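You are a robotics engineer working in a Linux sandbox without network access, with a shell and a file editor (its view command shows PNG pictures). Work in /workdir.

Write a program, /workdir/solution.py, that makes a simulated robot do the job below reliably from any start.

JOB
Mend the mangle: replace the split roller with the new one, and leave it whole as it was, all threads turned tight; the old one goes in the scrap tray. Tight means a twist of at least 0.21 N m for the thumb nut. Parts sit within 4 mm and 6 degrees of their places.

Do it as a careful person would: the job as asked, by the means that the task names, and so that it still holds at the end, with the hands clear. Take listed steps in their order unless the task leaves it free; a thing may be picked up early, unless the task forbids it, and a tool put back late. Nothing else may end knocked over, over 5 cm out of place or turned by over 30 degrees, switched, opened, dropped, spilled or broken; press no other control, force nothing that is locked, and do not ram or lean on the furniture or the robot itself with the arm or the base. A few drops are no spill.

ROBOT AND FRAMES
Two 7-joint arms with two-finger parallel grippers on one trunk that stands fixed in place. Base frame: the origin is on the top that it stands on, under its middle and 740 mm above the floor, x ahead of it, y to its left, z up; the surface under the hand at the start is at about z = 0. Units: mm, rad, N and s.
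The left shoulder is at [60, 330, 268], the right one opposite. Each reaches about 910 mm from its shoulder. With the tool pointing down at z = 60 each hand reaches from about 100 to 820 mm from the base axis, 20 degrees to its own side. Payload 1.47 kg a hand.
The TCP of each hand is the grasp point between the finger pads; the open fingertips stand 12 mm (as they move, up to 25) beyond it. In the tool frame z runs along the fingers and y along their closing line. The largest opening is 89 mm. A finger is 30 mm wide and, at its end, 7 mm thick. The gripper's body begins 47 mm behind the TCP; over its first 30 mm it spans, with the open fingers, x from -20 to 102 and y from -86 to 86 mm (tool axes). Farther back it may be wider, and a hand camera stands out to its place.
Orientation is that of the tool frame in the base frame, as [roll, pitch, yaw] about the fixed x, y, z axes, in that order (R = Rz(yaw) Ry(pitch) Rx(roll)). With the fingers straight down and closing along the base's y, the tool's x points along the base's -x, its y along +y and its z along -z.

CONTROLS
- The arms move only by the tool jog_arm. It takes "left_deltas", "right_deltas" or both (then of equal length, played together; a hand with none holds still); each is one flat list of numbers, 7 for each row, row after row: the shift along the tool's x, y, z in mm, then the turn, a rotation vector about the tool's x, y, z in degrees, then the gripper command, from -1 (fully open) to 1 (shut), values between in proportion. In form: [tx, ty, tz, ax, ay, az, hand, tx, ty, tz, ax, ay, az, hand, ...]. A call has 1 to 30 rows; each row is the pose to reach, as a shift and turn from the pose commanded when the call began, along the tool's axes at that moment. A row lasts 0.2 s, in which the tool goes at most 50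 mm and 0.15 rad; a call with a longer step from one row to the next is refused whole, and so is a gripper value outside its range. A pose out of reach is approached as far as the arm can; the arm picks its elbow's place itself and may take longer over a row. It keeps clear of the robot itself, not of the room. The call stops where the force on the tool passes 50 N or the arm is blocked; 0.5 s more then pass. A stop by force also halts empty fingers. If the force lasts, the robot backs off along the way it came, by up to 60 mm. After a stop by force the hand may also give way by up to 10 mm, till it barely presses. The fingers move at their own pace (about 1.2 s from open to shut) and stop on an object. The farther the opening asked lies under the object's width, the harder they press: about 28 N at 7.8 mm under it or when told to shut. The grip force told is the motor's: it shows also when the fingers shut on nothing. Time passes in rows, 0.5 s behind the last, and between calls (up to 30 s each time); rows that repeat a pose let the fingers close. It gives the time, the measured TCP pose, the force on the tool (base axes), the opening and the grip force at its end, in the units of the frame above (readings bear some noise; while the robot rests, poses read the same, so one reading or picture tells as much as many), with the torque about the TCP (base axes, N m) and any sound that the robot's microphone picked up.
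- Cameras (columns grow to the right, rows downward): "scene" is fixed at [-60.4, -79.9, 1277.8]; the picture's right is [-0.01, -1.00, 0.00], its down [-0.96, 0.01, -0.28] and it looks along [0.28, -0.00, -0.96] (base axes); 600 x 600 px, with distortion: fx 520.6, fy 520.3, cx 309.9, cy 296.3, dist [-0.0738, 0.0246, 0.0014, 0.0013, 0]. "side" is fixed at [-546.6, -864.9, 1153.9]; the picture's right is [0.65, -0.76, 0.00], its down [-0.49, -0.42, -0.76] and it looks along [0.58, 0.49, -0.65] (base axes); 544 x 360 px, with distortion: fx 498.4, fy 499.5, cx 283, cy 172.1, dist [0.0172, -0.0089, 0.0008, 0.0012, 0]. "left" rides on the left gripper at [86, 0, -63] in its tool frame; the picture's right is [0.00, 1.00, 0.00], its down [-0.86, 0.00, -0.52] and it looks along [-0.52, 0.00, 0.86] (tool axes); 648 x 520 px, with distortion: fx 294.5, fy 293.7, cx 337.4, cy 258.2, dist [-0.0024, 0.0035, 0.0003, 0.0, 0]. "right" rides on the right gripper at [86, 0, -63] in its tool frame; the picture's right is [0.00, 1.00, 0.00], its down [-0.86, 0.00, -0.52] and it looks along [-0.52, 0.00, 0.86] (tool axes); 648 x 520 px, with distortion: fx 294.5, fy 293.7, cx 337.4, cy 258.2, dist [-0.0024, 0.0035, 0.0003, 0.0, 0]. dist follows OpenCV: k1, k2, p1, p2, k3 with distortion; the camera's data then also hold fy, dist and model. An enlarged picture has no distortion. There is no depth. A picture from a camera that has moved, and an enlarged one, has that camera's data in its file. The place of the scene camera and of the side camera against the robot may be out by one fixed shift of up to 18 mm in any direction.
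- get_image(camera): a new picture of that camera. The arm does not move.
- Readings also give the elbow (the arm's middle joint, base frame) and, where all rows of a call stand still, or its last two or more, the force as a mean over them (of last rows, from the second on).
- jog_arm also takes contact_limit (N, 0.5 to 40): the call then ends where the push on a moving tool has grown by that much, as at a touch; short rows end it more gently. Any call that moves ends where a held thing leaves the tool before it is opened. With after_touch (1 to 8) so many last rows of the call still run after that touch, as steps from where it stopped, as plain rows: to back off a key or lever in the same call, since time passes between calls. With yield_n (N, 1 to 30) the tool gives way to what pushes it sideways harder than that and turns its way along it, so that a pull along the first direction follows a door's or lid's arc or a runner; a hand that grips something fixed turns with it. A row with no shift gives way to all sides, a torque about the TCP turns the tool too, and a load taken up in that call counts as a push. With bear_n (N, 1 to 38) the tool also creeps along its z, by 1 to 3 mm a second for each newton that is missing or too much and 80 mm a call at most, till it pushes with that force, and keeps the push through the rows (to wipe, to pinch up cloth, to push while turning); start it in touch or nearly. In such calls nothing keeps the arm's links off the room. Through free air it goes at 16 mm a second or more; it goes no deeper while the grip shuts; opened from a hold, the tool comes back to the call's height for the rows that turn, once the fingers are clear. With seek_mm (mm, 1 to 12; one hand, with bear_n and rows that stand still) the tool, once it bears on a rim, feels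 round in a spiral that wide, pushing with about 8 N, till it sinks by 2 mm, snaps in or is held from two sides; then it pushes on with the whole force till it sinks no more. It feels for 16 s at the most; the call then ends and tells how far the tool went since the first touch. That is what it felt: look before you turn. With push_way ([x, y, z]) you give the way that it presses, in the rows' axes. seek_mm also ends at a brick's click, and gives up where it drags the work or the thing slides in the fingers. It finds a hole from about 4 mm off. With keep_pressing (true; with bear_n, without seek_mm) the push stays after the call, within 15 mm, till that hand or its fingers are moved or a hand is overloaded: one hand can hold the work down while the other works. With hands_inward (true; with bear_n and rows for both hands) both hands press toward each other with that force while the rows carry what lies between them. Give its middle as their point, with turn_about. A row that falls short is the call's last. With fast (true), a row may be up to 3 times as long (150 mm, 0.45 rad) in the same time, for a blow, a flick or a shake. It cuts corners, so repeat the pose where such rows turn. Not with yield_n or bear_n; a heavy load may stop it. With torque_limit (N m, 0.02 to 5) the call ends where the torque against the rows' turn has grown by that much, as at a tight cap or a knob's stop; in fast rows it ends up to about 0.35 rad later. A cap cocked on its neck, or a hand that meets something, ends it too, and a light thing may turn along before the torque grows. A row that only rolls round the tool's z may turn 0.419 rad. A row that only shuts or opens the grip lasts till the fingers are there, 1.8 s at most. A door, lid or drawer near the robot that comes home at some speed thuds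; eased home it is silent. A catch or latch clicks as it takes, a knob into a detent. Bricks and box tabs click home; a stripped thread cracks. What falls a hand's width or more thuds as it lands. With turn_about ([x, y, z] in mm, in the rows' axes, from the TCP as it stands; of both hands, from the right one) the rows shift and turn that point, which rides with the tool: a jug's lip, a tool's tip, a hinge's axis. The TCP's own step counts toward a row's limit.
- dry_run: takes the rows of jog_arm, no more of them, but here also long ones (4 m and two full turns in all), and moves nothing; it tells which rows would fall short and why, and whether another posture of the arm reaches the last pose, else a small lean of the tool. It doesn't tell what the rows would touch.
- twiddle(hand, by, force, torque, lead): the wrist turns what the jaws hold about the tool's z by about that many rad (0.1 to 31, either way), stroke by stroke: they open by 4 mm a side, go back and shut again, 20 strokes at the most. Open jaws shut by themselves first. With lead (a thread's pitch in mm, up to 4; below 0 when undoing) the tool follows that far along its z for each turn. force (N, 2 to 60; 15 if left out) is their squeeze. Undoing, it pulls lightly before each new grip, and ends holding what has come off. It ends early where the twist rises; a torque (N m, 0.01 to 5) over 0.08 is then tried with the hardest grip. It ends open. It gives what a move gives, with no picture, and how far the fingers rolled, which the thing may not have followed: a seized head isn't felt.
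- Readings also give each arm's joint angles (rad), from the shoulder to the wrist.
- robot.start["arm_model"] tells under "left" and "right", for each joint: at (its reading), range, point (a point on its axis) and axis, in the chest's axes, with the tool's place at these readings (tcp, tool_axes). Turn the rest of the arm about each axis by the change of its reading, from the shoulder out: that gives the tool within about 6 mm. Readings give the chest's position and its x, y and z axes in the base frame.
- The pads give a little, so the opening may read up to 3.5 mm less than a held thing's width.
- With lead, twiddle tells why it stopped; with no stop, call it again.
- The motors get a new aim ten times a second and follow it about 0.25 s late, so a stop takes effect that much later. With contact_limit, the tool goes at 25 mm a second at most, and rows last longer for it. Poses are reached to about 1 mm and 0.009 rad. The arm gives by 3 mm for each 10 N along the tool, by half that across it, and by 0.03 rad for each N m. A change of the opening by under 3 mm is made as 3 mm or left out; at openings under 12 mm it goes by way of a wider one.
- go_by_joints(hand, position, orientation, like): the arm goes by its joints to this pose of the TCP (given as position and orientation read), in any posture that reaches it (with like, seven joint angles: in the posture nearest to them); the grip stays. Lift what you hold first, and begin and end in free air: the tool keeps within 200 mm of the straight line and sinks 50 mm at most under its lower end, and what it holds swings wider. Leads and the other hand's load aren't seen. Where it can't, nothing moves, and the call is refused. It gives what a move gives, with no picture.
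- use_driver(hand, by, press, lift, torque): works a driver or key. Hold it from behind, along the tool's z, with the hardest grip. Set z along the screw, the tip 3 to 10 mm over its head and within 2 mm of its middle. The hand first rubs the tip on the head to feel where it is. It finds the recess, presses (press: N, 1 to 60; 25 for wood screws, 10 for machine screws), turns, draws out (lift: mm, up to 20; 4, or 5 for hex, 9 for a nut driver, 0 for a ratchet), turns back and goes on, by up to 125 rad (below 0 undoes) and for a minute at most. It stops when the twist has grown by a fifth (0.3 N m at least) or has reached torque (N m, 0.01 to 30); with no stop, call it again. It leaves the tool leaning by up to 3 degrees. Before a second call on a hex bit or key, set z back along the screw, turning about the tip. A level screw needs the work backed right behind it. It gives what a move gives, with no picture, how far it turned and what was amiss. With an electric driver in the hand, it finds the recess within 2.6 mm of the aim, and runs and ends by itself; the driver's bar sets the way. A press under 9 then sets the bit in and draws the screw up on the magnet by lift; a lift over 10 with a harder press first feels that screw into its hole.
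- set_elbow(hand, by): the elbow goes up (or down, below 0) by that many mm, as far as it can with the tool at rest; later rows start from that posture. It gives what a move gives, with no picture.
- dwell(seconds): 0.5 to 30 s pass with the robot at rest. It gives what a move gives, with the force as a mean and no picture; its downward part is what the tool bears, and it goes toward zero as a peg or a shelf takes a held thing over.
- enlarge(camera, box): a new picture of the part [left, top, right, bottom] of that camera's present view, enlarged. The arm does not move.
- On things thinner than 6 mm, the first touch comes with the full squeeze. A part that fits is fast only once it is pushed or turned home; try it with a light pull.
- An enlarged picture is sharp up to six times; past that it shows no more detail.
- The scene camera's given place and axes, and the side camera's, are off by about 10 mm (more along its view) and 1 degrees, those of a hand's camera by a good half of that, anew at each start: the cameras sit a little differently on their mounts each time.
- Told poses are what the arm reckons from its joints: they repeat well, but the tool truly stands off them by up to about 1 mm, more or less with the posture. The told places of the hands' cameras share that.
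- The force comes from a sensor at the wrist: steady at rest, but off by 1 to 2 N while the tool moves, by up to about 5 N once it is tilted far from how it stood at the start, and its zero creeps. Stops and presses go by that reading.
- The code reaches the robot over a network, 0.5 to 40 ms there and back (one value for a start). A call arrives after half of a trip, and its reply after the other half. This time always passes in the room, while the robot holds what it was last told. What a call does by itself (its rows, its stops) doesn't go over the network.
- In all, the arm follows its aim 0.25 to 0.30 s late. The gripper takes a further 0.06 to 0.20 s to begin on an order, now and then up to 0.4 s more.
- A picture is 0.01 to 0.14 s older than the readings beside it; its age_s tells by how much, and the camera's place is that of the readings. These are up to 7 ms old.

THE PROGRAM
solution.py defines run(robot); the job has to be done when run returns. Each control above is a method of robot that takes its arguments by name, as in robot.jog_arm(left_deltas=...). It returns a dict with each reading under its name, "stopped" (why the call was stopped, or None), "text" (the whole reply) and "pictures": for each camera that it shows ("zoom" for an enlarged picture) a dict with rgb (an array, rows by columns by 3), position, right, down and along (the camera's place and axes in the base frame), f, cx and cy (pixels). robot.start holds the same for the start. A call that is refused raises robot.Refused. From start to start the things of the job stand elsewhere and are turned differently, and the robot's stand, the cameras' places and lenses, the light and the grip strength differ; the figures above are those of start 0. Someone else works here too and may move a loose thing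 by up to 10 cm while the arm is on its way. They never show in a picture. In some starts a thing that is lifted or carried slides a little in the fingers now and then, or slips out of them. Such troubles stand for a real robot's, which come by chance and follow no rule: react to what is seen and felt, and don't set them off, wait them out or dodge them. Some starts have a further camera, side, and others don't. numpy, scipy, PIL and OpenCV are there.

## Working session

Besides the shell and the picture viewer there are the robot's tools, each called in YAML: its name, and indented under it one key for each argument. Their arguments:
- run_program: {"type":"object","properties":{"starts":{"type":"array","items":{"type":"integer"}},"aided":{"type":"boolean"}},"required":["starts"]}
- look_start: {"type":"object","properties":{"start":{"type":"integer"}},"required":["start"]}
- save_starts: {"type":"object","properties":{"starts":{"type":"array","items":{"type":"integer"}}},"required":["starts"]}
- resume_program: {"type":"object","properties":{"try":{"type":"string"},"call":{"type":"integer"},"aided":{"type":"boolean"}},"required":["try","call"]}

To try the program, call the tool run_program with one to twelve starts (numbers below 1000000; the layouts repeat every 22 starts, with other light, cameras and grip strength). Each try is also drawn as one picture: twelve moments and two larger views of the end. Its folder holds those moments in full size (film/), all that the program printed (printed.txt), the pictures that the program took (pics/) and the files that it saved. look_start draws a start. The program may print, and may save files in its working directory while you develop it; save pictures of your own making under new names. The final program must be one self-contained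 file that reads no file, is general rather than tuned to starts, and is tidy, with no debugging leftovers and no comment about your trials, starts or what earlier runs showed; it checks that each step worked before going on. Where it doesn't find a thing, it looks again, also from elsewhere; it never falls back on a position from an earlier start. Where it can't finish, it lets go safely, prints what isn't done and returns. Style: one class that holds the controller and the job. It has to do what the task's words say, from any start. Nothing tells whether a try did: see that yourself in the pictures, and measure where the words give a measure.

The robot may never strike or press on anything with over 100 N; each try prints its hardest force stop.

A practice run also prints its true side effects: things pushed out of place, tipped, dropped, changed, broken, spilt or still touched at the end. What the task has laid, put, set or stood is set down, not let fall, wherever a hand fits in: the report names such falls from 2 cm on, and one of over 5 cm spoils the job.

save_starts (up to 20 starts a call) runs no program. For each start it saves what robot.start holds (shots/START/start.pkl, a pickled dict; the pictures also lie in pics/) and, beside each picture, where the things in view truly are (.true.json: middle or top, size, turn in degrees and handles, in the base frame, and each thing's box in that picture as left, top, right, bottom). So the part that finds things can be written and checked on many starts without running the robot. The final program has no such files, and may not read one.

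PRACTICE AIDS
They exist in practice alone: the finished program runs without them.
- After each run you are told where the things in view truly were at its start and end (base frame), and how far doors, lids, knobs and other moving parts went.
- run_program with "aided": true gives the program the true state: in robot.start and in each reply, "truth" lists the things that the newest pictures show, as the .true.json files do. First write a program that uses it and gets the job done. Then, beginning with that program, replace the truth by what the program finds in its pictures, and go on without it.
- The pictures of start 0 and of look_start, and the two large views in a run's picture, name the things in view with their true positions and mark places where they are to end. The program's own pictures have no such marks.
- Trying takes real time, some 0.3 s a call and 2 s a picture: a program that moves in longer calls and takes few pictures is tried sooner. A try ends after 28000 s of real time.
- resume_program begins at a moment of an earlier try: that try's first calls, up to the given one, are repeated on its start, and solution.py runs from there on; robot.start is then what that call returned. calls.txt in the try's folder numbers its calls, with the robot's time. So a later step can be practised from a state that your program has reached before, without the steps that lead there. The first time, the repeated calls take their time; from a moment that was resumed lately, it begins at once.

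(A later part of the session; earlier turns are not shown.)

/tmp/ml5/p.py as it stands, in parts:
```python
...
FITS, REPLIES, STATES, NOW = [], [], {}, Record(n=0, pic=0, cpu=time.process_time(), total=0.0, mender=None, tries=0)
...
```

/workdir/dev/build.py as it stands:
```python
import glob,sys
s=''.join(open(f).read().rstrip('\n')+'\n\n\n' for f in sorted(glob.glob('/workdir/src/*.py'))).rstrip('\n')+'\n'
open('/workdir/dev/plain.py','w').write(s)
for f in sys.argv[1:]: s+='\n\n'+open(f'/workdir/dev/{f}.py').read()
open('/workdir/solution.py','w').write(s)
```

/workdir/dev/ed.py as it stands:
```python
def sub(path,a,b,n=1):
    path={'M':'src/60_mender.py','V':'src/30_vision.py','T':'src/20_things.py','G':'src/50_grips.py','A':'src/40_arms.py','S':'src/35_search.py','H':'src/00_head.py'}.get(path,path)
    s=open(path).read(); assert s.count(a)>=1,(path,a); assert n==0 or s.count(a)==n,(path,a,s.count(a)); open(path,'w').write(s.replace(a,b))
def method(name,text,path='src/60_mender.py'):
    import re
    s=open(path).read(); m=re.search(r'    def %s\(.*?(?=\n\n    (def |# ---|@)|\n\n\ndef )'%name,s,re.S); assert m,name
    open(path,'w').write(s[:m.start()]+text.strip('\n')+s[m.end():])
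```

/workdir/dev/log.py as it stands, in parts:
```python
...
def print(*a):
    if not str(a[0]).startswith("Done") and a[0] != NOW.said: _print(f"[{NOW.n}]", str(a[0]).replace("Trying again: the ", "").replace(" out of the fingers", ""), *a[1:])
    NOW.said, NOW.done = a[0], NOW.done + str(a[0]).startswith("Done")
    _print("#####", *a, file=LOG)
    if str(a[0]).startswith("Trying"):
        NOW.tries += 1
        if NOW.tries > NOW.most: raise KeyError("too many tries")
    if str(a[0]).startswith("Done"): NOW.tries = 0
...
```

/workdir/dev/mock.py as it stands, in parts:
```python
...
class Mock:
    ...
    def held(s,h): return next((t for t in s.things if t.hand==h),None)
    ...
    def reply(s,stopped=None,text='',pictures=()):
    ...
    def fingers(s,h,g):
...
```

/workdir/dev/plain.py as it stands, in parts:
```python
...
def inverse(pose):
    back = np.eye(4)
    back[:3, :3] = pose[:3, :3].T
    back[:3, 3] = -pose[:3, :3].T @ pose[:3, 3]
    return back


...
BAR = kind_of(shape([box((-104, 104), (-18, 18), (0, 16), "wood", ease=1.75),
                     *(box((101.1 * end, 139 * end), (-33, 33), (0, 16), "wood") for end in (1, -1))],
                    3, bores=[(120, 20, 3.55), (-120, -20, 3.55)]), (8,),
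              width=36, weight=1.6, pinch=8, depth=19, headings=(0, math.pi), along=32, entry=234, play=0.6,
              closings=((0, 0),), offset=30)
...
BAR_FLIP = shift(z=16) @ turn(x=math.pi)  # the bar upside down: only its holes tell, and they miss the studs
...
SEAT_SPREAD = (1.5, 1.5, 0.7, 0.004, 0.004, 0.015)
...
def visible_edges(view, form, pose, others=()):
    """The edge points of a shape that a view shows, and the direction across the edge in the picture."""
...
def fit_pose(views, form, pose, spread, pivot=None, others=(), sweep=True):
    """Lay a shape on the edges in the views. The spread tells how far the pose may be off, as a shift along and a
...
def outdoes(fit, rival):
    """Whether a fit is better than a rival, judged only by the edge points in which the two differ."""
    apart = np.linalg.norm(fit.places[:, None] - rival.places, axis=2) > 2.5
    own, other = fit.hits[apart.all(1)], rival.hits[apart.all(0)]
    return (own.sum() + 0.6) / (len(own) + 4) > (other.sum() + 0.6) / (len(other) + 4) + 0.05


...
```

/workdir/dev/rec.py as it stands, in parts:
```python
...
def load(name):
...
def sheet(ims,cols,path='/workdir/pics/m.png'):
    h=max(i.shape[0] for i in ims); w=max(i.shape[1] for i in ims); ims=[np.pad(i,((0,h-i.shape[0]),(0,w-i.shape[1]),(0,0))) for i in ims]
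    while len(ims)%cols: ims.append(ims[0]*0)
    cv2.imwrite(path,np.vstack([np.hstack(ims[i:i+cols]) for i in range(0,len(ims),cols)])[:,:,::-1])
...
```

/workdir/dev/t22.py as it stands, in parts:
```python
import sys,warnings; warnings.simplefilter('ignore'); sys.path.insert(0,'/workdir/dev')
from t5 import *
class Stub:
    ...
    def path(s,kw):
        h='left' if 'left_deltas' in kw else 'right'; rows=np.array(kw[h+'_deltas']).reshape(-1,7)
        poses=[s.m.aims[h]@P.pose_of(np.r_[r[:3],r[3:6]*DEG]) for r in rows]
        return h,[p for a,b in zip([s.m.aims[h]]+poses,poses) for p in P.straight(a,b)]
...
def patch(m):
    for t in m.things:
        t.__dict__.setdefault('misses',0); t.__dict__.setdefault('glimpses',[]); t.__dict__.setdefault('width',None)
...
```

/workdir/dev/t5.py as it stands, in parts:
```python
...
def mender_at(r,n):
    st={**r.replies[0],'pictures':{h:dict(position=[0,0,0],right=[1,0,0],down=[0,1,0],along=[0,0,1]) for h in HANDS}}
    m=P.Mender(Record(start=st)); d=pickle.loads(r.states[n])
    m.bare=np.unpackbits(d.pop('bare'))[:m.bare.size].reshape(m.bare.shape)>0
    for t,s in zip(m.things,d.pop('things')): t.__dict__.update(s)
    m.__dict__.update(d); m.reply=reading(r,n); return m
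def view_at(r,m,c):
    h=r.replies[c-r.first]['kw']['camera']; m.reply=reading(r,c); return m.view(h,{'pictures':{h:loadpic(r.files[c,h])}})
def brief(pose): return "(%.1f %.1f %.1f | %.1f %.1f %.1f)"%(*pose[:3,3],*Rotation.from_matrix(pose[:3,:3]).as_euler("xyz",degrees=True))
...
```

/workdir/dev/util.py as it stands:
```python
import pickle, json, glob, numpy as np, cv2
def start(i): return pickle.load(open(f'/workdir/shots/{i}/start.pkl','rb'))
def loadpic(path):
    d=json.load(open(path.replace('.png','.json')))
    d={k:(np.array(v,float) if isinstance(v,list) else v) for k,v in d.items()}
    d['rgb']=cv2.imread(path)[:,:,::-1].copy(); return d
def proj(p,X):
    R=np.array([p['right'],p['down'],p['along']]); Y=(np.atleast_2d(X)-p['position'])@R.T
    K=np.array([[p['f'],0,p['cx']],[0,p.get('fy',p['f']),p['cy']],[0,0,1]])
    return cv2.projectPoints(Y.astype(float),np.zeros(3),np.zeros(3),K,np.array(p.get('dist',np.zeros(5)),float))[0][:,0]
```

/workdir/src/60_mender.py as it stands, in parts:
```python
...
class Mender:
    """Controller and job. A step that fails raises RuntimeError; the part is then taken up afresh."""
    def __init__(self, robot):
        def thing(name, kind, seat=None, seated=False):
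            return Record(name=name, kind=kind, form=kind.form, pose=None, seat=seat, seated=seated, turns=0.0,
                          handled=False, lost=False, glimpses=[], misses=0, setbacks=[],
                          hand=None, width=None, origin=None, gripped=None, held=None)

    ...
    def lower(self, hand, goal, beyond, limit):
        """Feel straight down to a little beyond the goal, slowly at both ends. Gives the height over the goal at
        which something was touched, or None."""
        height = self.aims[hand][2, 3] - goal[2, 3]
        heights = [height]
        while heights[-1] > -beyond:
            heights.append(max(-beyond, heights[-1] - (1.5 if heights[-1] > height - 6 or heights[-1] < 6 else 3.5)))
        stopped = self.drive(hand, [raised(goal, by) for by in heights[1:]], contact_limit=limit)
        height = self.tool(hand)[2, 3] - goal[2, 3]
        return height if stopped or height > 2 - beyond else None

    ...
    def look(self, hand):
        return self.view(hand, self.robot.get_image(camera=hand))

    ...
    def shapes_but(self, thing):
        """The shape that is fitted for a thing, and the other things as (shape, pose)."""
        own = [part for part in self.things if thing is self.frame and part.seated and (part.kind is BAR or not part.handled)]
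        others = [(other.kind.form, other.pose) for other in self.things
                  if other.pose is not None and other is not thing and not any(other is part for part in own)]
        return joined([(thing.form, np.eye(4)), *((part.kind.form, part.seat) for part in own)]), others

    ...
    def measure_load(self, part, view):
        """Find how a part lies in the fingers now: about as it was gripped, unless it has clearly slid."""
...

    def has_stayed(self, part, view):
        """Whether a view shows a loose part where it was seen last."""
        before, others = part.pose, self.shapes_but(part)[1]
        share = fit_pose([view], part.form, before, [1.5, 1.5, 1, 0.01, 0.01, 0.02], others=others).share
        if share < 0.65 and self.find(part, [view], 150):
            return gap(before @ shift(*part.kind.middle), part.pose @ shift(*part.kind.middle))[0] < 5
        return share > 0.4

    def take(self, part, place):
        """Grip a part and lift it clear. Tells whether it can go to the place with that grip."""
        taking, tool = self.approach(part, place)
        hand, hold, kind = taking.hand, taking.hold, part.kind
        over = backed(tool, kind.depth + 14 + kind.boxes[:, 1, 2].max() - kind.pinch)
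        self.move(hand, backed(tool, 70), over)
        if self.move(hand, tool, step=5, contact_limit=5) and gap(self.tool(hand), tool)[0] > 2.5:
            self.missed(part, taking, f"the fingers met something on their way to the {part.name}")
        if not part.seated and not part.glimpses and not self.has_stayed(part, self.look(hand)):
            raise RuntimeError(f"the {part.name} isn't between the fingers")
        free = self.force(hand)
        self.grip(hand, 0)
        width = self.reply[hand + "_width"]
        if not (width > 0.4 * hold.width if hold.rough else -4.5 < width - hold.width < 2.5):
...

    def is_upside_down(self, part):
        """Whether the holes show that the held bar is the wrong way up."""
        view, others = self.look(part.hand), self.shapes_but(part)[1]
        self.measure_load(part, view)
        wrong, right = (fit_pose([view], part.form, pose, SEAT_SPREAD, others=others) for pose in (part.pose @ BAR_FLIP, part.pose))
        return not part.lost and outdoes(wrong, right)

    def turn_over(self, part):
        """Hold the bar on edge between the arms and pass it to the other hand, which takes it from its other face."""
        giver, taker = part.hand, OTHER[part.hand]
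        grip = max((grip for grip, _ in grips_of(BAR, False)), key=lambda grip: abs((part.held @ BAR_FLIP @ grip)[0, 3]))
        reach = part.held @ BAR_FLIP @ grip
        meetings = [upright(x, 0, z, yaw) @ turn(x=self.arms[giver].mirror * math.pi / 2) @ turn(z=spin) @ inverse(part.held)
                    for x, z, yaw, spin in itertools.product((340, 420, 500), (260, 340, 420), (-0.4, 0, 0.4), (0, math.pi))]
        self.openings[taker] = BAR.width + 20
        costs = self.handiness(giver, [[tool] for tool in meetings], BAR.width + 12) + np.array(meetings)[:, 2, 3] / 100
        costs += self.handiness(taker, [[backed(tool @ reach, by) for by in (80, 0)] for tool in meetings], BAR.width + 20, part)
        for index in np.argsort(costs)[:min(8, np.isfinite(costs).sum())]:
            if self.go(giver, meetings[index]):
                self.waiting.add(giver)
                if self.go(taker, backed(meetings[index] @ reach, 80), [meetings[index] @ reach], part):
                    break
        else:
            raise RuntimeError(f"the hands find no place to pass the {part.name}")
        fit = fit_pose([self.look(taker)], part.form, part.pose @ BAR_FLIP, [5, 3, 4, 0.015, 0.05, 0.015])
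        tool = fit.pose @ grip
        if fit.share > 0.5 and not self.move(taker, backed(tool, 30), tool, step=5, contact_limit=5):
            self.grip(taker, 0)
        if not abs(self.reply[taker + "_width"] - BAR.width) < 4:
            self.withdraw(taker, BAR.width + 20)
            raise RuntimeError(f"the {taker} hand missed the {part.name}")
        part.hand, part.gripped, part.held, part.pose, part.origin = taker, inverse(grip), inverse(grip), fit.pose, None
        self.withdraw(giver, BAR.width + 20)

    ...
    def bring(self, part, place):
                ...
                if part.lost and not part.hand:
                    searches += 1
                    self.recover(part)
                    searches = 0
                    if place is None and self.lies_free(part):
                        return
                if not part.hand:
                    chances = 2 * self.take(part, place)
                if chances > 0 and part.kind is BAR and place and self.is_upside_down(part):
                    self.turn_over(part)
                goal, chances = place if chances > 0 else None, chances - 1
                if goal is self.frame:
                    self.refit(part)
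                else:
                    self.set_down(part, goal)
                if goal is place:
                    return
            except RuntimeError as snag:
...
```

```bash
cd /workdir/dev; cat > /tmp/c4.py <<'E'
import sys; sys.path.insert(0,'/workdir/dev')
from t22 import *
ims=[]
for run in ['037_start%d'%i for i in range(149,160)]:
    r=load(run); held=[]
    for n in sorted(r.states):
        t=pickle.loads(r.states[n])['things'][6]
        if t['hand'] and not t['seated'] and t['origin'] is not None: held.append(n)
    n=held[1]+1; m=mender_at(r,n); patch(m); part=m.things[6]
    c=min(c for (c,h) in r.files if h==part.hand and c>n); v=view_at(r,m,c); m.measure_load(part,v)
    out=[]
    for p in (part.pose,part.pose@P.BAR_FLIP):
        e=P.visible_edges(v,part.form,p); k=np.abs(np.einsum('ni,ni->n',part.form.normals[e.index,0],part.form.normals[e.index,1]))>0.99999
        out.append(e.pixels[k&~e.outline])
    im=cv2.resize(v.rgb,None,fx=2,fy=2,interpolation=cv2.INTER_CUBIC)
    for px,col in zip(out,((0,255,0),(255,0,0))):
        for q in px: cv2.circle(im,tuple(np.rint(q*2+0.5).astype(int)),1,col,-1)
    ims.append(cv2.resize(im[:240,350:1000],(488,180))); print(run,brief(part.held),[len(o) for o in out])
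sheet(ims,2)
E
python3 /tmp/c4.py; grep -n "def sheet" -A8 rec.py
```

```text
037_start149 (-32.5 0.2 29.4 | -179.8 -0.1 -0.1) [16, 16]
037_start150 (-31.7 0.1 27.0 | -179.9 -0.1 179.9) [16, 16]
037_start151 (-31.7 0.1 27.3 | -179.8 0.1 0.1) [16, 16]
037_start152 (-32.1 -0.0 26.5 | -179.9 0.0 0.1) [16, 16]
037_start153 (-31.3 -0.1 27.2 | 179.9 -0.2 -180.0) [32, 32]
037_start154 (-31.9 -0.2 27.4 | -179.9 0.1 -179.8) [16, 16]
037_start155 (-31.4 -0.0 27.4 | -179.9 0.2 0.0) [23, 23]
037_start156 (-32.2 -0.1 27.5 | -180.0 0.1 -0.0) [21, 23]
037_start157 (-31.3 -0.2 26.8 | -180.0 -0.3 -179.9) [16, 19]
037_start158 (-31.6 0.0 27.6 | 179.9 0.0 -180.0) [16, 16]
037_start159 (-31.4 -0.4 26.9 | -179.9 -0.2 -179.9) [1, 1]
30:def sheet(ims,cols,path='/workdir/pics/m.png'):
31-    h=max(i.shape[0] for i in ims); w=max(i.shape[1] for i in ims); ims=[np.pad(i,((0,h-i.shape[0]),(0,w-i.shape[1]),(0,0))) for i in ims]
32-    while len(ims)%cols: ims.append(ims[0]*0)
33-    cv2.imwrite(path,np.vstack([np.hstack(ims[i:i+cols]) for i in range(0,len(ims),cols)])[:,:,::-1])
34-if __name__=='__main__':
35-    r=load(sys.argv[1]); scale=float(sys.argv[2]); cols=int(sys.argv[3]); ims=[]
36-    for a in sys.argv[4:]:
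37-        c,_,name=a.partition(':'); crop=name.endswith('+'); name=name.rstrip('+')
38-        fs=[f for f in r.fits if f['n']==int(c) and f['name'].startswith(name)]
```

View /workdir/pics/m.png

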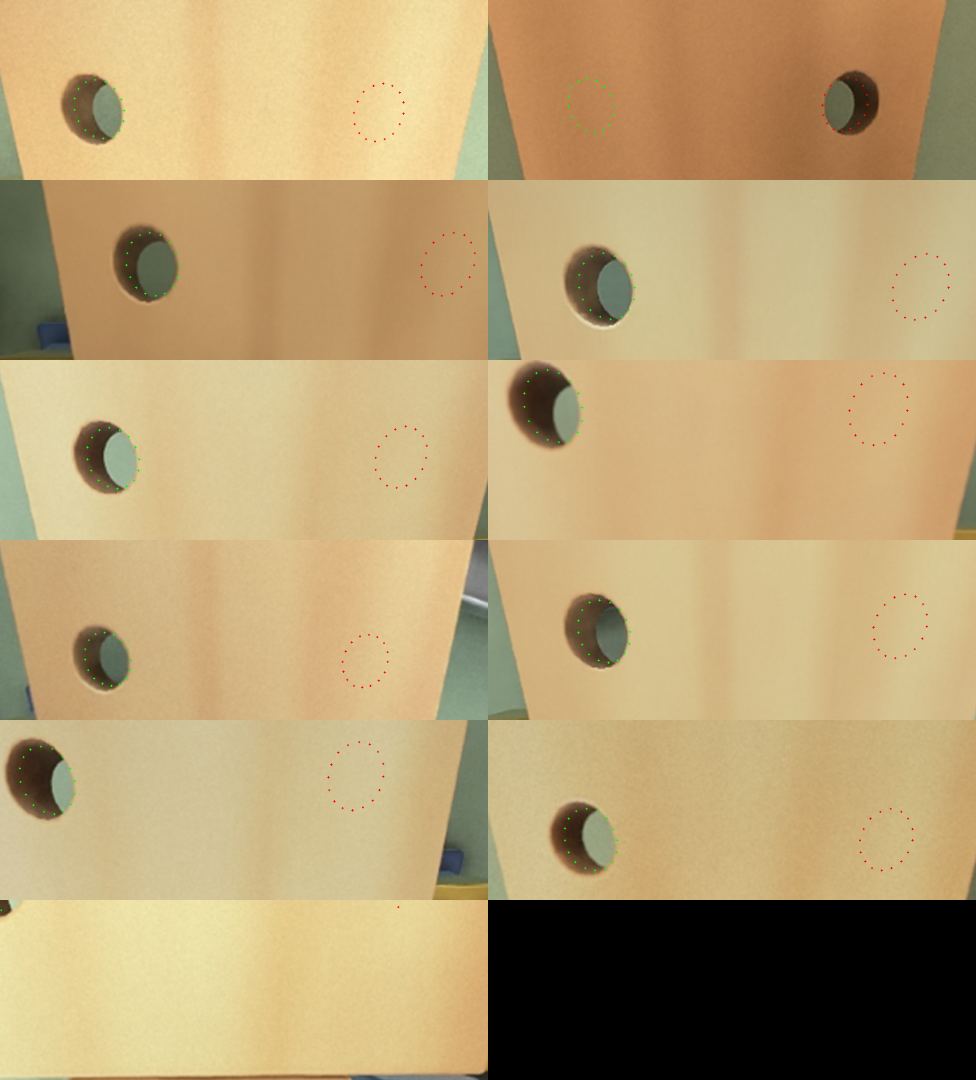

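```bash
cd /workdir; python3 - <<'E'
import sys; sys.path.insert(0,'dev')
from ed import sub
sub('T','bores=[(120, 20, 3.55), (-120, -20, 3.55)]','bores=[(120, 20.8, 4.3), (-120, -20.8, 4.3)]')
sub('M','''    def is_upside_down(self, part):
        """Whether the holes show that the held bar is the wrong way up."""
        view, others = self.look(part.hand), self.shapes_but(part)[1]
        self.measure_load(part, view)
        wrong, right = (fit_pose([view], part.form, pose, SEAT_SPREAD, others=others) for pose in (part.pose @ BAR_FLIP, part.pose))
        return not part.lost and outdoes(wrong, right)

''','')
sub('M','''    def has_stayed(self, part, view):''','''    def is_upside_down(self, part, view):
        """Whether a view shows by the holes that the bar lies the wrong way up."""
        poses, others = (part.pose @ BAR_FLIP, part.pose), self.shapes_but(part)[1]
        return outdoes(*(fit_pose([view], part.form, pose, SEAT_SPREAD, others=others) for pose in poses))

    def has_stayed(self, part, view):''')
sub('M','''        hand, hold, kind = taking.hand, taking.hold, part.kind
        over =''','''        hand, hold, kind = taking.hand, taking.hold, part.kind
        part.upside_down = kind is BAR and self.is_upside_down(part, self.last_view)
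        over =''')
sub('M','''                if chances > 0 and part.kind is BAR and place and self.is_upside_down(part):
''','''                if chances > 0 and place and part.upside_down:
''')
sub('M','''        part.hand, part.gripped, part.held, part.pose, part.origin = taker, inverse(grip), inverse(grip), fit.pose, None
''','''        part.hand, part.gripped, part.held = taker, inverse(grip), inverse(grip)
        part.pose, part.origin, part.upside_down = fit.pose, None, False
''')
sub('M','handled=False, lost=False, glimpses=[]','handled=False, lost=False, upside_down=False, glimpses=[]')
E
python3 dev/build.py; cat > /tmp/c5.py <<'E'
import sys,glob; sys.path.insert(0,'/workdir/dev')
from t22 import *
for d in sorted(sum((glob.glob('/workdir/runs/%s_*'%k) for k in ('033','034','037')),[])):
    run=d.split('/')[-1]
    try: r=load(run)
    except Exception: continue
    out=[]
    for f in r.fits:
        if f['name']=='BAR' and f['who']=='fitted' and len(f['views'])==1 and f['share']>0.85 and f['views'][0][2][2,3]<230 and f['views'][0][0] not in [o[0] for o in out]:
            c=f['views'][0][0]; m=mender_at(r,c); v=view_at(r,m,c); part=m.things[6]
            a,b=(P.fit_pose([v],part.form,p,P.SEAT_SPREAD) for p in (f['pose']@P.BAR_FLIP,f['pose']))
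            apart=np.linalg.norm(a.places[:,None]-b.places,axis=2)>2.5; own,oth=a.hits[apart.all(1)],b.hits[apart.all(0)]
            out.append((c,'%d/%d %d/%d %s'%(own.sum(),len(own),oth.sum(),len(oth),'FLIP'*bool(P.outdoes(a,b)))))
    print(run,out)
E
python3 /tmp/c5.py
```

```text
033_start136 []
033_start137 []
033_start138 [(111, '27/32 0/32 FLIP'), (129, '26/32 0/32 FLIP'), (440, '26/32 0/32 FLIP'), (561, '0/32 26/32 ')]
033_start139 [(305, '0/32 25/32 ')]
033_start140 [(462, '0/32 16/32 ')]
033_start141 [(473, '0/32 25/32 ')]
033_start142 []
033_start143 [(145, '0/32 22/32 ')]
033_start144 []
033_start145 [(107, '0/32 26/32 '), (426, '0/32 22/32 ')]
033_start146 [(316, '0/32 24/32 ')]
033_start147 [(348, '0/32 25/32 ')]
034_start147 []
037_start148 [(333, '0/32 23/32 ')]
037_start149 []
037_start150 [(102, '30/32 0/32 FLIP'), (105, '29/32 0/32 FLIP'), (304, '30/32 0/32 FLIP'), (480, '29/32 0/32 FLIP'), (656, '30/32 0/32 FLIP')]
037_start151 [(250, '0/32 25/32 ')]
037_start152 [(257, '0/32 29/32 ')]
037_start153 [(293, '0/32 28/32 ')]
037_start154 [(308, '0/32 22/32 ')]
037_start155 [(314, '0/32 24/32 ')]
037_start156 [(266, '0/32 27/32 ')]
037_start157 [(311, '0/32 28/32 ')]
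037_start158 [(261, '0/32 21/32 ')]
037_start159 [(258, '0/32 27/32 ')]
```

```bash
cd /workdir; cat > dev/flip.py <<'E'
NOW.most, NOW.longest, NOW.flipped = 5, 1600, False
_set_down = Mender.set_down
def set_down_(self, part, place):
    if part.kind is BAR and not NOW.flipped:
        self.turn_over(part); NOW.flipped = True; print("FLIPPED ON PURPOSE")
    _set_down(self, part, place)
Mender.set_down = set_down_
_turn_over = Mender.turn_over
def turn_over_(self, part):
    _turn_over(self, part); print("PASSED")
Mender.turn_over = turn_over_
E
n=$(grep -n "sticks" runs/037_start154/log.txt | head -1 | cut -d: -f1); sed -n $((n-28)),$((n+22))p runs/037_start154/log.txt | grep -v "truth\|dry_\|get_ \|fit fitted" | sed -E 's/jog_ //; s/\[[-0-9., ]*\] (.*)->/\1->/; s/contact_limit/cl/; s/, /,/g; s/ +/ /g' | cut -c1-170; nproc; cat dev/sweep.sh
```

```text
125 t266 L carry>go 12r -> [351.9,35.5,115.8] (-0.1 -0.1 3.9) F[-0.3,0.2,-1.1] T[-0.03,-0.03,-0.01] w29.2 
 fit measure_load BLOCK [126] (351.6 35.3 59.9 | -0.2 0.1 93.9) moved [-0.07 0.45 0.14] [-0.05 0.04 0.02] share 0.76 n 120
 fit measure_load BLOCK [126] (351.7 35.3 59.8 | -0.6 0.2 93.9) moved [-0.08 0.36 0.01] [-0.51 0.06 0.03] share 0.75 n 120
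 fit measure_load BLOCK [126] (351.7 35.3 59.8 | -0.6 0.2 93.9) moved [-0.08 0.36 0.01] [-0.51 0.06 0.03] share 0.75 n 120
127 t268 L set_down>move 3r -> [352.8,35.5,68.3] (-0.1 -0.2 3.9) F[0.0,-0.4,-0.9] T[0.05,0.02,-0.01] w29.2 
128 t270 L set_down>lower 11r {'cl': 3} -> [352.2,35.7,55.7] (-0.1 -0.2 3.9) F[0.1,0.1,0.2] T[-0.03,0.04,-0.01] w29.2 STOP 9 
129 t271 L let_go>grip 1r -> [352.2,35.8,55.7] (-0.1 -0.2 3.9) F[0.05,-0.04,-0.04] T[-0.04,0.06,-0.01] w40.8 
130 t272 L let_go>move 3r -> [352.6,36.1,135.2] (-0.2 0.1 4.0) F[-0.1,-0.1,-0.4] T[0.02,0.0,-0.01] w40.8 
##### Done: take off the first bearing block.
133 t276 L approach>go 11r -> [159.9,-79.8,271.2] (-0.1 0.2 4.0) F[0.3,-0.1,-0.1] T[0.02,0.05,-0.01] w40.8 
 fit measure_mangle FRAME [134] (150.8 40.3 -0.2 | 0.0 -0.1 93.7) moved [ 0.48 0.1 -0.15] [ 0.03 -0.09 -0.21] share 0.78 n 682
 mangle (150.9 39.9 -0.0 | -0.0 -0.0 93.9) seen True mount [1.94 1.38 8.41] [-0.25 0.24 -0.18]
136 t277 L take>move 2r -> [159.2,-79.6,236.3] (0.2 0.2 3.9) F[0.1,0.1,-0.2] T[-0.03,0.03,-0.01] w40.8 
137 t280 L take>move 10r {'cl': 5} -> [158.4,-80.3,190.5] (0.1 0.2 3.9) F[0.6,-0.6,0.3] T[0.08,0.1,-0.01] w40.8 
138 t281 L take>grip 1r -> [159.4,-79.8,190.2] (0.1 0.2 3.9) F[0.28,-0.26,0.24] T[0.04,0.0,-0.01] w29.2 
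139 t283 L rise>move 15r {'cl': 9.3} -> [159.0,-79.9,213.4] (0.1 0.2 3.8) F[0.8,-0.2,-0.3] T[0.15,0.26,-0.2] w16.0 STOP 6 (left hand): the held thing left the tool; the c
140 t284 L draw_out>move 1r -> [159.0,-79.9,213.4] (0.2 0.2 3.8) F[-0.9,1.9,3.0] T[0.05,-0.12,0.03] w16.0 
141 t285 L rise>move 10r {'cl': 9.3} -> [159.0,-79.9,213.4] (0.1 0.2 3.8) F[-0.1,-0.3,-0.3] T[-0.16,-0.11,0.07] w16.0 STOP 3 
142 t286 L draw_out>move 1r -> [159.0,-79.9,213.4] (0.1 0.2 3.8) F[0.1,0.3,1.8] T[0.11,0.17,-0.19] w16.0 
143 t287 L rise>move 10r {'cl': 9.3} -> [159.0,-79.9,213.4] (0.1 0.2 3.8) F[0.9,-1.2,-0.3] T[0.05,0.17,-0.08] w16.0 STOP 3 
144 t287 L draw_out>move 1r -> [159.0,-79.9,213.4] (0.1 0.2 3.8) F[-0.7,1.9,3.2] T[0.17,0.03,-0.13] w16.0 
145 t288 L rise>move 10r {'cl': 9.3} -> [159.0,-79.9,213.4] (0.1 0.2 3.8) F[0.9,-0.3,0.0] T[0.17,0.19,-0.18] w16.0 STOP 3 
146 t289 L draw_out>move 1r -> [159.0,-79.9,213.4] (0.2 0.2 3.8) F[-2.5,4.7,3.9] T[-0.03,-0.03,-0.09] w16.0 
##### Trying again: the second bearing block sticks in the mangle.
147 t291 L let_go>grip 1r -> [159.0,-79.9,213.3] (0.2 0.2 3.8) F[0.23,-0.07,-0.27] T[0.02,0.05,-0.01] w40.8 
148 t292 L let_go>move 3r -> [159.3,-80.3,292.5] (-0.0 0.2 3.8) F[-0.1,-0.3,0.1] T[0.05,0.0,-0.01] w40.8 
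149 t293 L back_off>grip 1r -> [159.2,-80.4,292.3] (0.2 0.2 3.8) F[0.18,0.05,-0.15] T[0.01,0.06,-0.01] w40.8 
151 t294 L bring>back_off 3r -> [160.2,-79.8,367.8] (0.1 0.2 3.9) F[0.3,-0.3,-0.3] T[0.05,0.03,-0.01] w40.8 
153 t296 L approach>go 4r -> [159.2,-80.2,293.4] (0.2 0.2 3.8) F[0.2,-0.1,0.3] T[0.01,0.03,-0.01] w40.8 
 fit measure_mangle FRAME [154] (151.6 40.4 -0.1 | -0.1 -0.1 93.6) moved [ 0.5 -0.68 -0.12] [-0.07 -0.07 -0.24] share 0.80 n 581
 mangle (151.0 39.9 -0.0 | -0.0 -0.0 93.9) seen True mount [1.91 1.37 8.44] [-0.25 0.26 -0.21]
156 t298 L approach>go 3r -> [158.5,-80.2,269.7] (-0.1 0.0 3.8) F[0.3,-0.4,0.0] T[0.05,0.05,-0.01] w40.8 
 fit measure_mangle FRAME [157] (150.9 40.4 0.1 | -0.0 -0.1 93.7) moved [0.43 0.12 0.07] [-0.01 -0.07 -0.15] share 0.81 n 544
 mangle (151.0 40.0 -0.0 | -0.0 -0.0 93.8) seen True mount [1.91 1.35 8.44] [-0.25 0.26 -0.2 ]
159 t299 L take>move 2r -> [159.1,-79.8,235.7] (-0.0 0.1 3.7) F[-0.3,-0.1,-0.1] T[0.0,0.0,-0.01] w40.8 
160 t302 L take>move 10r {'cl': 5} -> [159.1,-80.1,190.0] (-0.1 0.0 3.8) F[0.2,0.0,0.3] T[-0.01,0.04,-0.01] w40.8 
161 t303 L take>grip 1r -> [159.2,-80.1,190.0] (-0.1 0.0 3.8) F[0.23,-0.24,0.09] T[0.03,0.01,0.0] w29.2 
162 t307 L rise>move 15r {'cl': 9.3} -> [158.8,-79.9,263.2] (-0.1 0.0 3.8) F[0.4,0.1,-1.5] T[-0.02,0.07,-0.01] w29.2 
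163 t308 L rise>move 2r -> [159.0,-79.9,309.7] (-0.1 0.1 3.8) F[0.1,0.0,-1.8] T[0.01,0.02,-0.01] w29.2 
2
#!/bin/bash
# usage: sweep.sh name "starts" [mock args]
n=$1; st=($2); shift; shift
cp /workdir/dev/plain.py /tmp/plain_$n.py
export PLAIN=/tmp/plain_$n.py OMP_NUM_THREADS=1 PYTHONWARNINGS=ignore
a=(); b=()
for i in "${!st[@]}"; do if (( i % 2 )); then b+=(${st[$i]}); else a+=(${st[$i]}); fi; done
python3 /workdir/dev/mock.py ${a[@]} "$@" > /tmp/sw_${n}_a.txt 2>&1 &
python3 /workdir/dev/mock.py ${b[@]} "$@" > /tmp/sw_${n}_b.txt 2>&1
wait
cat /tmp/sw_${n}_a.txt /tmp/sw_${n}_b.txt
```

```bash
cd /workdir; dev/sweep.sh a "0 1 5 6 7 10 12 15" 2>&1 | tail -30
```

```text
== start 0: bad [] notes 0 sim 595 cpu 26 calls 352 pics 53 real 45 expo 164 high 0 J 0
== start 5: bad [] notes 0 sim 601 cpu 27 calls 349 pics 53 real 46 expo 217 high 16 J 0
== start 7: bad [] notes 0 sim 598 cpu 26 calls 348 pics 53 real 46 expo 199 high 0 J 0
== start 12: bad [] notes 0 sim 602 cpu 27 calls 374 pics 53 real 47 expo 155 high 0 J 0
== start 1: bad [] notes 0 sim 565 cpu 26 calls 338 pics 53 real 45 expo 155 high 4 J 0
== start 6: bad [] notes 0 sim 603 cpu 28 calls 355 pics 56 real 48 expo 159 high 0 J 0
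== start 10: bad [] notes 0 sim 591 cpu 28 calls 345 pics 53 real 48 expo 156 high 0 J 0
== start 15: bad [] notes 0 sim 595 cpu 25 calls 346 pics 53 real 44 expo 200 high 0 J 0
```

```bash
cd /workdir; grep -h "left the tool" runs/0[23]*/log.txt | sed -E 's/.* ([LR]) jog_ ([a-z_>]+) .* (w[0-9.]+) .*/\2 \3/' | sort | uniq -c | sort -k3,3 | awk '{printf "%s:%s:%s  ", $1,$2,$3} END{print ""}'; grep -h "left the tool" runs/037*/log.txt | head -2 | cut -c150-500
```

```text
1:#####:Trying  1:#####:Trying  3:#####:Trying  1:200:t365  1:RuntimeError::the  1:set_down>lower:w0.0  4:feel_in>move:w0.0  5:unscrew>stroke:w0.0  10:set_down>move:w0.0  16:rise>move:w0.0  58:carry>go:w0.0  1:rise>move:w14.3  1:rise>move:w16.0  1:set_down>move:w6.8  
 0.02] w0.0 STOP 1 (right hand): the held thing left the tool; the commanded pose is now the measured one
.02] w0.0 STOP 5 (left hand): the held thing left the tool; the commanded pose is now the measured one
```

```bash
cd /workdir; python3 - <<'E'
import sys; sys.path.insert(0,'dev')
from ed import sub
sub('M','''        """A held part goes with its hand, unless the fingers have closed past it."""''','''        """A held part goes with its hand, unless it has left the fingers."""''')
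sub('M','''            if self.reply[hand + "_width"] < 0.45 * part.width:
''','''            if self.reply[hand + "_width"] < 0.45 * part.width or "left the tool" in str(self.reply["stopped"]):
''')
E
for f in $(grep -l "unscrew>stroke.*left the tool" runs/0[23]*/log.txt); do echo $f; grep -A14 "unscrew>stroke.*left the tool" $f | grep -v "truth\|dry_\|get_ \|fit fitted\|mangle (\|fit measure" | sed -E 's/jog_ //; s/\[[-0-9., ]*\] (.*)->/\1->/; s/contact_limit/cl/; s/, /,/g; s/ +/ /g' | cut -c1-150; tail -1 $f; done
```

```text
runs/033_start138/log.txt
840 t1609 R unscrew>stroke 30r -> [503.5,-8.1,260.4] (10.5 -3.9 -170.0) F[0.4,-1.4,2.2] T[0.09,0.08,-0.02] w0.0 STOP 30 (right hand): the held thing l
##### Trying again: the right arm was stopped: stopped in row 30 (right hand): the held thing left the tool; the commanded pose is now the measured on
841 t1611 R let_go>grip 1r -> [503.1,-7.9,259.9] (10.6 -3.9 -170.0) F[0.49,-0.98,0.96] T[0.08,0.05,-0.01] w41.7 
842 t1612 R let_go>move 3r -> [500.9,6.6,338.8] (10.5 -3.8 -170.0) F[0.6,-0.9,0.2] T[0.12,0.09,-0.02] w41.7 
844 t1614 R approach>go 6r -> [502.6,-15.7,326.0] (0.2 -0.1 170.0) F[0.3,-0.9,0.3] T[0.14,0.03,0.0] w41.7 
847 t1615 R take>move 2r -> [502.1,-15.6,288.0] (-0.2 0.1 170.1) F[0.2,-0.2,0.2] T[0.03,0.02,0.01] w41.7 
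848 t1617 R take>move 8r {'cl': 5} -> [502.4,-15.7,250.6] (-0.2 0.1 170.1) F[0.3,-0.8,0.2] T[0.12,0.04,0.0] w41.7 
849 t1619 R take>grip 1r -> [502.3,-15.7,250.8] (-0.2 0.2 170.1) F[0.24,-0.74,0.25] T[0.11,0.03,0.0] w29.9 
##### steps 13/14 cpu 95
runs/033_start139/log.txt
513 t1146 R unscrew>stroke 30r -> [228.8,-211.9,259.9] (-8.2 -8.4 -150.6) F[-1.0,-0.3,1.5] T[-0.01,-0.17,0.0] w0.0 STOP 30 (right hand): the held thin
##### Trying again: the right arm was stopped: stopped in row 30 (right hand): the held thing left the tool; the commanded pose is now the measured on
514 t1147 R let_go>grip 1r -> [228.8,-211.8,259.6] (-8.3 -8.3 -150.6) F[-0.89,-0.03,0.92] T[0.02,-0.15,-0.01] w42.3 
515 t1149 R let_go>move 3r -> [234.0,-221.4,338.7] (-8.3 -8.3 -150.6) F[-0.8,0.3,0.6] T[-0.05,-0.13,0.0] w42.3 
517 t1150 R approach>go 5r -> [220.9,-209.1,325.5] (0.2 -0.3 -164.5) F[-0.5,-0.1,1.1] T[0.01,-0.07,0.01] w42.3 
520 t1152 R take>move 2r -> [220.6,-208.3,285.8] (0.1 -0.3 -164.4) F[-0.8,-0.1,0.7] T[0.01,-0.13,0.0] w42.3 
521 t1154 R take>move 8r {'cl': 5} -> [220.9,-208.3,248.4] (0.1 -0.3 -164.4) F[-0.4,0.4,0.2] T[-0.08,-0.06,0.0] w42.3 
522 t1155 R take>grip 1r -> [220.9,-208.3,248.6] (-0.0 -0.1 -164.4) F[-0.42,0.04,0.91] T[0.02,-0.06,0.0] w30.1 
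##### steps 12/14 cpu 53
runs/033_start147/log.txt
502 t1032 R unscrew>stroke 30r -> [124.3,11.9,261.1] (-4.0 11.2 -176.9) F[0.9,-1.2,0.7] T[0.03,0.15,0.03] w0.0 STOP 28 (right hand): the held thing le
##### Trying again: the right arm was stopped: stopped in row 28 (right hand): the held thing left the tool; the commanded pose is now the measured on
503 t1033 R let_go>grip 1r -> [124.1,12.4,260.8] (-4.1 11.3 -176.9) F[0.86,-0.64,0.1] T[0.07,0.13,0.04] w41.6 
504 t1034 R let_go>move 3r -> [124.9,6.4,340.6] (-4.2 11.2 -176.9) F[0.7,-0.5,-0.2] T[0.03,0.09,0.02] w41.6 
506 t1036 R approach>go 5r -> [131.5,10.8,326.3] (0.0 -0.1 169.4) F[0.5,-0.5,0.4] T[0.05,0.1,0.0] w41.6 
509 t1037 R take>move 2r -> [131.2,11.0,286.3] (0.1 -0.1 169.4) F[0.6,-0.5,0.2] T[0.06,0.1,0.01] w41.6 
510 t1039 R take>move 8r {'cl': 5} -> [130.9,10.6,249.8] (0.0 -0.1 169.4) F[0.5,-0.5,0.5] T[0.05,0.1,0.01] w41.6 
511 t1041 R take>grip 1r -> [130.9,10.6,249.8] (0.0 -0.1 169.4) F[0.46,-0.55,0.56] T[0.05,0.1,0.01] w30.0 
--
575 t1330 R unscrew>stroke 30r -> [126.8,12.8,260.7] (-10.9 5.5 139.3) F[0.2,-0.5,0.2] T[-0.03,0.07,0.01] w0.0 STOP 26 (right hand): the held thing le
##### Trying again: the right arm was stopped: stopped in row 26 (right hand): the held thing left the tool; the commanded pose is now the measured on
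576 t1332 R let_go>grip 1r -> [126.3,13.0,260.4] (-11.1 5.5 139.3) F[0.78,0.01,0.19] T[0.01,0.07,0.02] w42.2 
577 t1333 R let_go>move 3r -> [116.7,1.3,339.2] (-11.2 5.4 139.4) F[0.5,-0.2,-0.4] T[0.01,0.05,0.01] w42.2 
579 t1334 R approach>go 3r -> [130.9,10.6,326.7] (0.0 -0.1 139.5) F[0.5,0.1,0.1] T[-0.03,0.09,0.0] w42.2 
582 t1336 R take>move 2r -> [131.3,10.8,285.4] (-0.0 -0.1 139.6) F[0.3,-0.1,0.0] T[0.0,0.05,0.0] w42.2 
583 t1338 R take>move 8r {'cl': 5} -> [131.5,10.8,248.6] (-0.0 -0.1 139.5) F[0.6,0.2,0.0] T[-0.04,0.09,0.0] w42.2 
584 t1339 R take>grip 1r -> [131.1,10.5,248.6] (0.2 -0.1 139.6) F[-0.43,-0.65,0.52] T[-0.09,0.13,0.01] w29.0 
--
649 t1640 R unscrew>stroke 30r -> [124.1,10.8,260.8] (8.4 8.4 -110.4) F[-0.4,-0.6,0.6] T[0.03,-0.02,0.01] w0.0 STOP 30 (right hand): the held thing le
##### Trying again: the right arm was stopped: stopped in row 30 (right hand): the held thing left the tool; the commanded pose is now the measured on
 Traceback (most recent call last):
 File "solution.py",line 1975,in bring
 chances = 2 * self.take(part,place)
 ~~~~~~~~~^^^^^^^^^^^^^
 File "solution.py",line 1690,in take
 self.unscrew(part)
 ~~~~~~~~~~~~^^^^^^
 File "solution.py",line 1882,in unscrew
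 self.stroke(part,span,-2 * math.pi * max(0.4,THREAD_TURNS + 0.2 - part.turns))
 ~~~~~~~~~~~^^^^^^^^^^^^^^^^^^^^^^^^^^^^^^^^^^^^^^^^^^^^^^^^^^^^^^^^^^^^^^^^^^^^^^
 File "solution.py",line 1871,in stroke
 stopped = self.jog(part.hand,rows,**limit)
 File "solution.py",line 1106,in jog
##### steps 13/14 cpu 95
```

```bash
cd /workdir; python3 dev/build.py log flip; awk 'length>130' dev/plain.py | wc -l
```

```text
0
```

run_program:
  starts: [100,101,103,106,110,111]

```text
start 100: the program ran to its end; ended at 737 s after 390 calls; force stops 0; side effects: none; picture: runs/038_start100/film.png
truly, at the start (base frame, mm): mangle frame middle [429.0, -61.0, 117.0], turned 6.0 degrees; crank roller middle [460.0, -58.0, 64.0], turned 6.0 degrees; new roller middle [850.0, 50.0, 34.0], turned 90.0 degrees; bearing block middle [309.0, -73.0, 160.0], turned -174.0 degrees; bearing block middle [549.0, -48.0, 160.0], turned 6.0 degrees; leaf spring middle [429.0, -61.0, 190.0], turned 6.0 degrees; top bar middle [429.0, -61.0, 210.0], turned 6.0 degrees; thumb nut middle [312.0, -94.0, 227.0], turned 6.0 degrees; thumb nut middle [546.0, -28.0, 227.0], turned 6.0 degrees; split roller middle [429.0, -61.0, 129.0], turned 6.0 degrees; scrap top [180.0, 50.0, 4.0], turned 5.0 degrees
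truly, at the end (base frame, mm): mangle frame middle [429.0, -61.0, 117.0], turned 6.0 degrees; crank roller middle [460.0, -57.0, 64.0], turned 6.0 degrees; new roller middle [429.0, -61.0, 129.0], turned 6.0 degrees; bearing block middle [310.0, -73.0, 161.0], turned -174.0 degrees; bearing block middle [548.0, -48.0, 161.0], turned 6.0 degrees; leaf spring middle [429.0, -60.0, 190.0], turned 6.0 degrees; top bar middle [430.0, -62.0, 210.0], turned -174.0 degrees; thumb nut middle [312.0, -94.0, 227.0], turned -58.0 degrees; thumb nut middle [546.0, -28.0, 227.0], turned 28.0 degrees; split roller middle [179.0, 50.0, 26.0], turned 95.0 degrees; scrap top [180.0, 50.0, 4.0], turned 5.0 degrees
[105] PASSED
[105] FLIPPED ON PURPOSE
[278] The right arm keeps its posture: it found no way there; nothing moved
[288] PASSED
[390] steps 14/14 cpu 35

start 101: the program ran to its end; ended at 708 s after 378 calls; force stops 0; side effects: none; picture: runs/038_start101/film.png
truly, at the start (base frame, mm): mangle frame middle [208.0, 19.0, 117.0], turned -115.0 degrees; crank roller middle [195.0, -9.0, 64.0], turned -115.0 degrees; new roller middle [350.0, -250.0, 34.0], turned 0.0 degrees; bearing block middle [260.0, 127.0, 160.0], turned 65.0 degrees; bearing block middle [157.0, -90.0, 160.0], turned -115.0 degrees; leaf spring middle [208.0, 19.0, 190.0], turned -115.0 degrees; top bar middle [208.0, 19.0, 210.0], turned -115.0 degrees; thumb nut middle [241.0, 136.0, 227.0], turned -115.0 degrees; thumb nut middle [176.0, -99.0, 227.0], turned -115.0 degrees; split roller middle [208.0, 19.0, 129.0], turned -115.0 degrees; scrap top [338.0, 480.0, 4.0], turned -86.0 degrees
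truly, at the end (base frame, mm): mangle frame middle [208.0, 19.0, 117.0], turned -116.0 degrees; crank roller middle [195.0, -9.0, 64.0], turned -116.0 degrees; new roller middle [208.0, 18.0, 129.0], turned 64.0 degrees; bearing block middle [260.0, 127.0, 160.0], turned 65.0 degrees; bearing block middle [157.0, -90.0, 160.0], turned -115.0 degrees; leaf spring middle [208.0, 18.0, 190.0], turned -116.0 degrees; top bar middle [209.0, 19.0, 210.0], turned 65.0 degrees; thumb nut middle [241.0, 136.0, 227.0], turned -123.0 degrees; thumb nut middle [176.0, -98.0, 227.0], turned -154.0 degrees; split roller middle [338.0, 480.0, 26.0], turned 4.0 degrees; scrap top [338.0, 480.0, 4.0], turned -86.0 degrees
[103] PASSED
[103] FLIPPED ON PURPOSE
[281] PASSED
[378] steps 14/14 cpu 33

start 103: the program ran to its end; ended at 770 s after 399 calls; force stops 0; side effects: none; picture: runs/038_start103/film.png
truly, at the start (base frame, mm): mangle frame middle [190.0, -96.0, 117.0], turned -70.0 degrees; crank roller middle [200.0, -125.0, 64.0], turned -70.0 degrees; new roller middle [300.0, -400.0, 34.0], turned 0.0 degrees; bearing block middle [150.0, 17.0, 160.0], turned 110.0 degrees; bearing block middle [230.0, -209.0, 160.0], turned -70.0 degrees; leaf spring middle [190.0, -96.0, 190.0], turned -70.0 degrees; top bar middle [190.0, -96.0, 210.0], turned -70.0 degrees; thumb nut middle [130.0, 10.0, 227.0], turned -70.0 degrees; thumb nut middle [250.0, -202.0, 227.0], turned -70.0 degrees; split roller middle [190.0, -96.0, 129.0], turned -70.0 degrees; scrap top [318.0, 364.0, 4.0], turned -71.0 degrees
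truly, at the end (base frame, mm): mangle frame middle [190.0, -96.0, 117.0], turned -71.0 degrees; crank roller middle [200.0, -125.0, 64.0], turned -71.0 degrees; new roller middle [190.0, -95.0, 129.0], turned 110.0 degrees; bearing block middle [150.0, 18.0, 160.0], turned 109.0 degrees; bearing block middle [231.0, -209.0, 160.0], turned -70.0 degrees; leaf spring middle [190.0, -95.0, 190.0], turned 109.0 degrees; top bar middle [191.0, -97.0, 210.0], turned -70.0 degrees; thumb nut middle [130.0, 10.0, 227.0], turned -139.0 degrees; thumb nut middle [250.0, -202.0, 227.0], turned -78.0 degrees; split roller middle [318.0, 363.0, 26.0], turned 19.0 degrees; scrap top [318.0, 364.0, 4.0], turned -71.0 degrees
[101] PASSED
[101] FLIPPED ON PURPOSE
[261] fingers met something on their way to the top bar.
[279] The right arm keeps its posture: it found no way there; nothing moved
[288] PASSED
[399] steps 14/14 cpu 35

start 106: the program ran to its end; ended at 759 s after 412 calls; force stops 0; side effects: none; picture: runs/038_start106/film.png
truly, at the start (base frame, mm): mangle frame middle [187.0, -98.0, 117.0], turned -81.0 degrees; crank roller middle [192.0, -129.0, 64.0], turned -81.0 degrees; new roller middle [235.0, -461.0, 29.0], turned -94.0 degrees; bearing block middle [168.0, 20.0, 160.0], turned 99.0 degrees; bearing block middle [206.0, -217.0, 160.0], turned -81.0 degrees; leaf spring middle [187.0, -98.0, 190.0], turned -81.0 degrees; top bar middle [187.0, -98.0, 210.0], turned -81.0 degrees; thumb nut middle [147.0, 17.0, 227.0], turned -81.0 degrees; thumb nut middle [226.0, -214.0, 227.0], turned -81.0 degrees; split roller middle [187.0, -98.0, 129.0], turned -81.0 degrees; scrap top [312.0, 268.0, 4.0], turned -112.0 degrees
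truly, at the end (base frame, mm): mangle frame middle [187.0, -98.0, 117.0], turned -81.0 degrees; crank roller middle [192.0, -129.0, 64.0], turned -81.0 degrees; new roller middle [187.0, -98.0, 129.0], turned -81.0 degrees; bearing block middle [168.0, 20.0, 160.0], turned 99.0 degrees; bearing block middle [206.0, -217.0, 160.0], turned -81.0 degrees; leaf spring middle [187.0, -98.0, 190.0], turned -81.0 degrees; top bar middle [187.0, -98.0, 210.0], turned -81.0 degrees; thumb nut middle [147.0, 17.0, 227.0], turned -115.0 degrees; thumb nut middle [226.0, -214.0, 227.0], turned -60.0 degrees; split roller middle [312.0, 268.0, 26.0], turned -22.0 degrees; scrap top [312.0, 268.0, 4.0], turned -112.0 degrees
[107] PASSED
[107] FLIPPED ON PURPOSE
[281] PASSED
[283] left hand finds no way with the top bar.
[305] top bar isn't between the fingers.
[412] steps 14/14 cpu 41

start 110: the program ran to its end; ended at 1283 s after 911 calls; force stops 0; side effects: mg spring is still touched; picture: runs/038_start110/film.png
truly, at the start (base frame, mm): mangle frame middle [151.0, 40.0, 117.0], turned -86.0 degrees; crank roller middle [153.0, 9.0, 64.0], turned -86.0 degrees; new roller middle [300.0, -400.0, 34.0], turned 0.0 degrees; bearing block middle [143.0, 159.0, 160.0], turned 94.0 degrees; bearing block middle [158.0, -80.0, 160.0], turned -86.0 degrees; top bar middle [151.0, 40.0, 210.0], turned -86.0 degrees; thumb nut middle [122.0, 158.0, 227.0], turned -86.0 degrees; thumb nut middle [179.0, -79.0, 227.0], turned -86.0 degrees; split roller middle [151.0, 40.0, 129.0], turned -86.0 degrees; scrap top [345.0, 371.0, 4.0], turned -96.0 degrees
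truly, at the end (base frame, mm): 
[104] PASSED
[104] FLIPPED ON PURPOSE
[413] leaf spring won't go into its seat.
[911] left hand finds no way with the leaf spring.
[911] ABORT KeyError: 'too many tries'
[911] steps 10/14 cpu 50

start 111: the program ran to its end; ended at 788 s after 447 calls; force stops 0; side effects: none; picture: runs/038_start111/film.png
truly, at the start (base frame, mm): mangle frame middle [237.0, 245.0, 117.0], turned -83.0 degrees; crank roller middle [241.0, 215.0, 64.0], turned -83.0 degrees; new roller middle [273.0, -229.0, 30.0], turned -72.0 degrees; bearing block middle [222.0, 364.0, 160.0], turned 97.0 degrees; bearing block middle [253.0, 126.0, 160.0], turned -83.0 degrees; leaf spring middle [237.0, 245.0, 190.0], turned -83.0 degrees; top bar middle [237.0, 245.0, 210.0], turned -83.0 degrees; thumb nut middle [201.0, 362.0, 227.0], turned -83.0 degrees; thumb nut middle [273.0, 129.0, 227.0], turned -83.0 degrees; split roller middle [237.0, 245.0, 129.0], turned -83.0 degrees; scrap top [370.0, 516.0, 4.0], turned -97.0 degrees
truly, at the end (base frame, mm): mangle frame middle [237.0, 245.0, 117.0], turned -83.0 degrees; crank roller middle [241.0, 214.0, 64.0], turned -83.0 degrees; new roller middle [237.0, 245.0, 129.0], turned -82.0 degrees; bearing block middle [222.0, 365.0, 160.0], turned 98.0 degrees; bearing block middle [253.0, 126.0, 160.0], turned -83.0 degrees; leaf spring middle [237.0, 245.0, 190.0], turned -83.0 degrees; top bar middle [237.0, 246.0, 210.0], turned 97.0 degrees; thumb nut middle [201.0, 362.0, 227.0], turned 11.0 degrees; thumb nut middle [273.0, 129.0, 227.0], turned 47.0 degrees; split roller middle [371.0, 514.0, 26.0], turned -7.0 degrees; scrap top [370.0, 516.0, 4.0], turned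 -97.0 degrees
[105] PASSED
[105] FLIPPED ON PURPOSE
[147] first bearing block has slipped.
[295] PASSED
[447] steps 14/14 cpu 37
```

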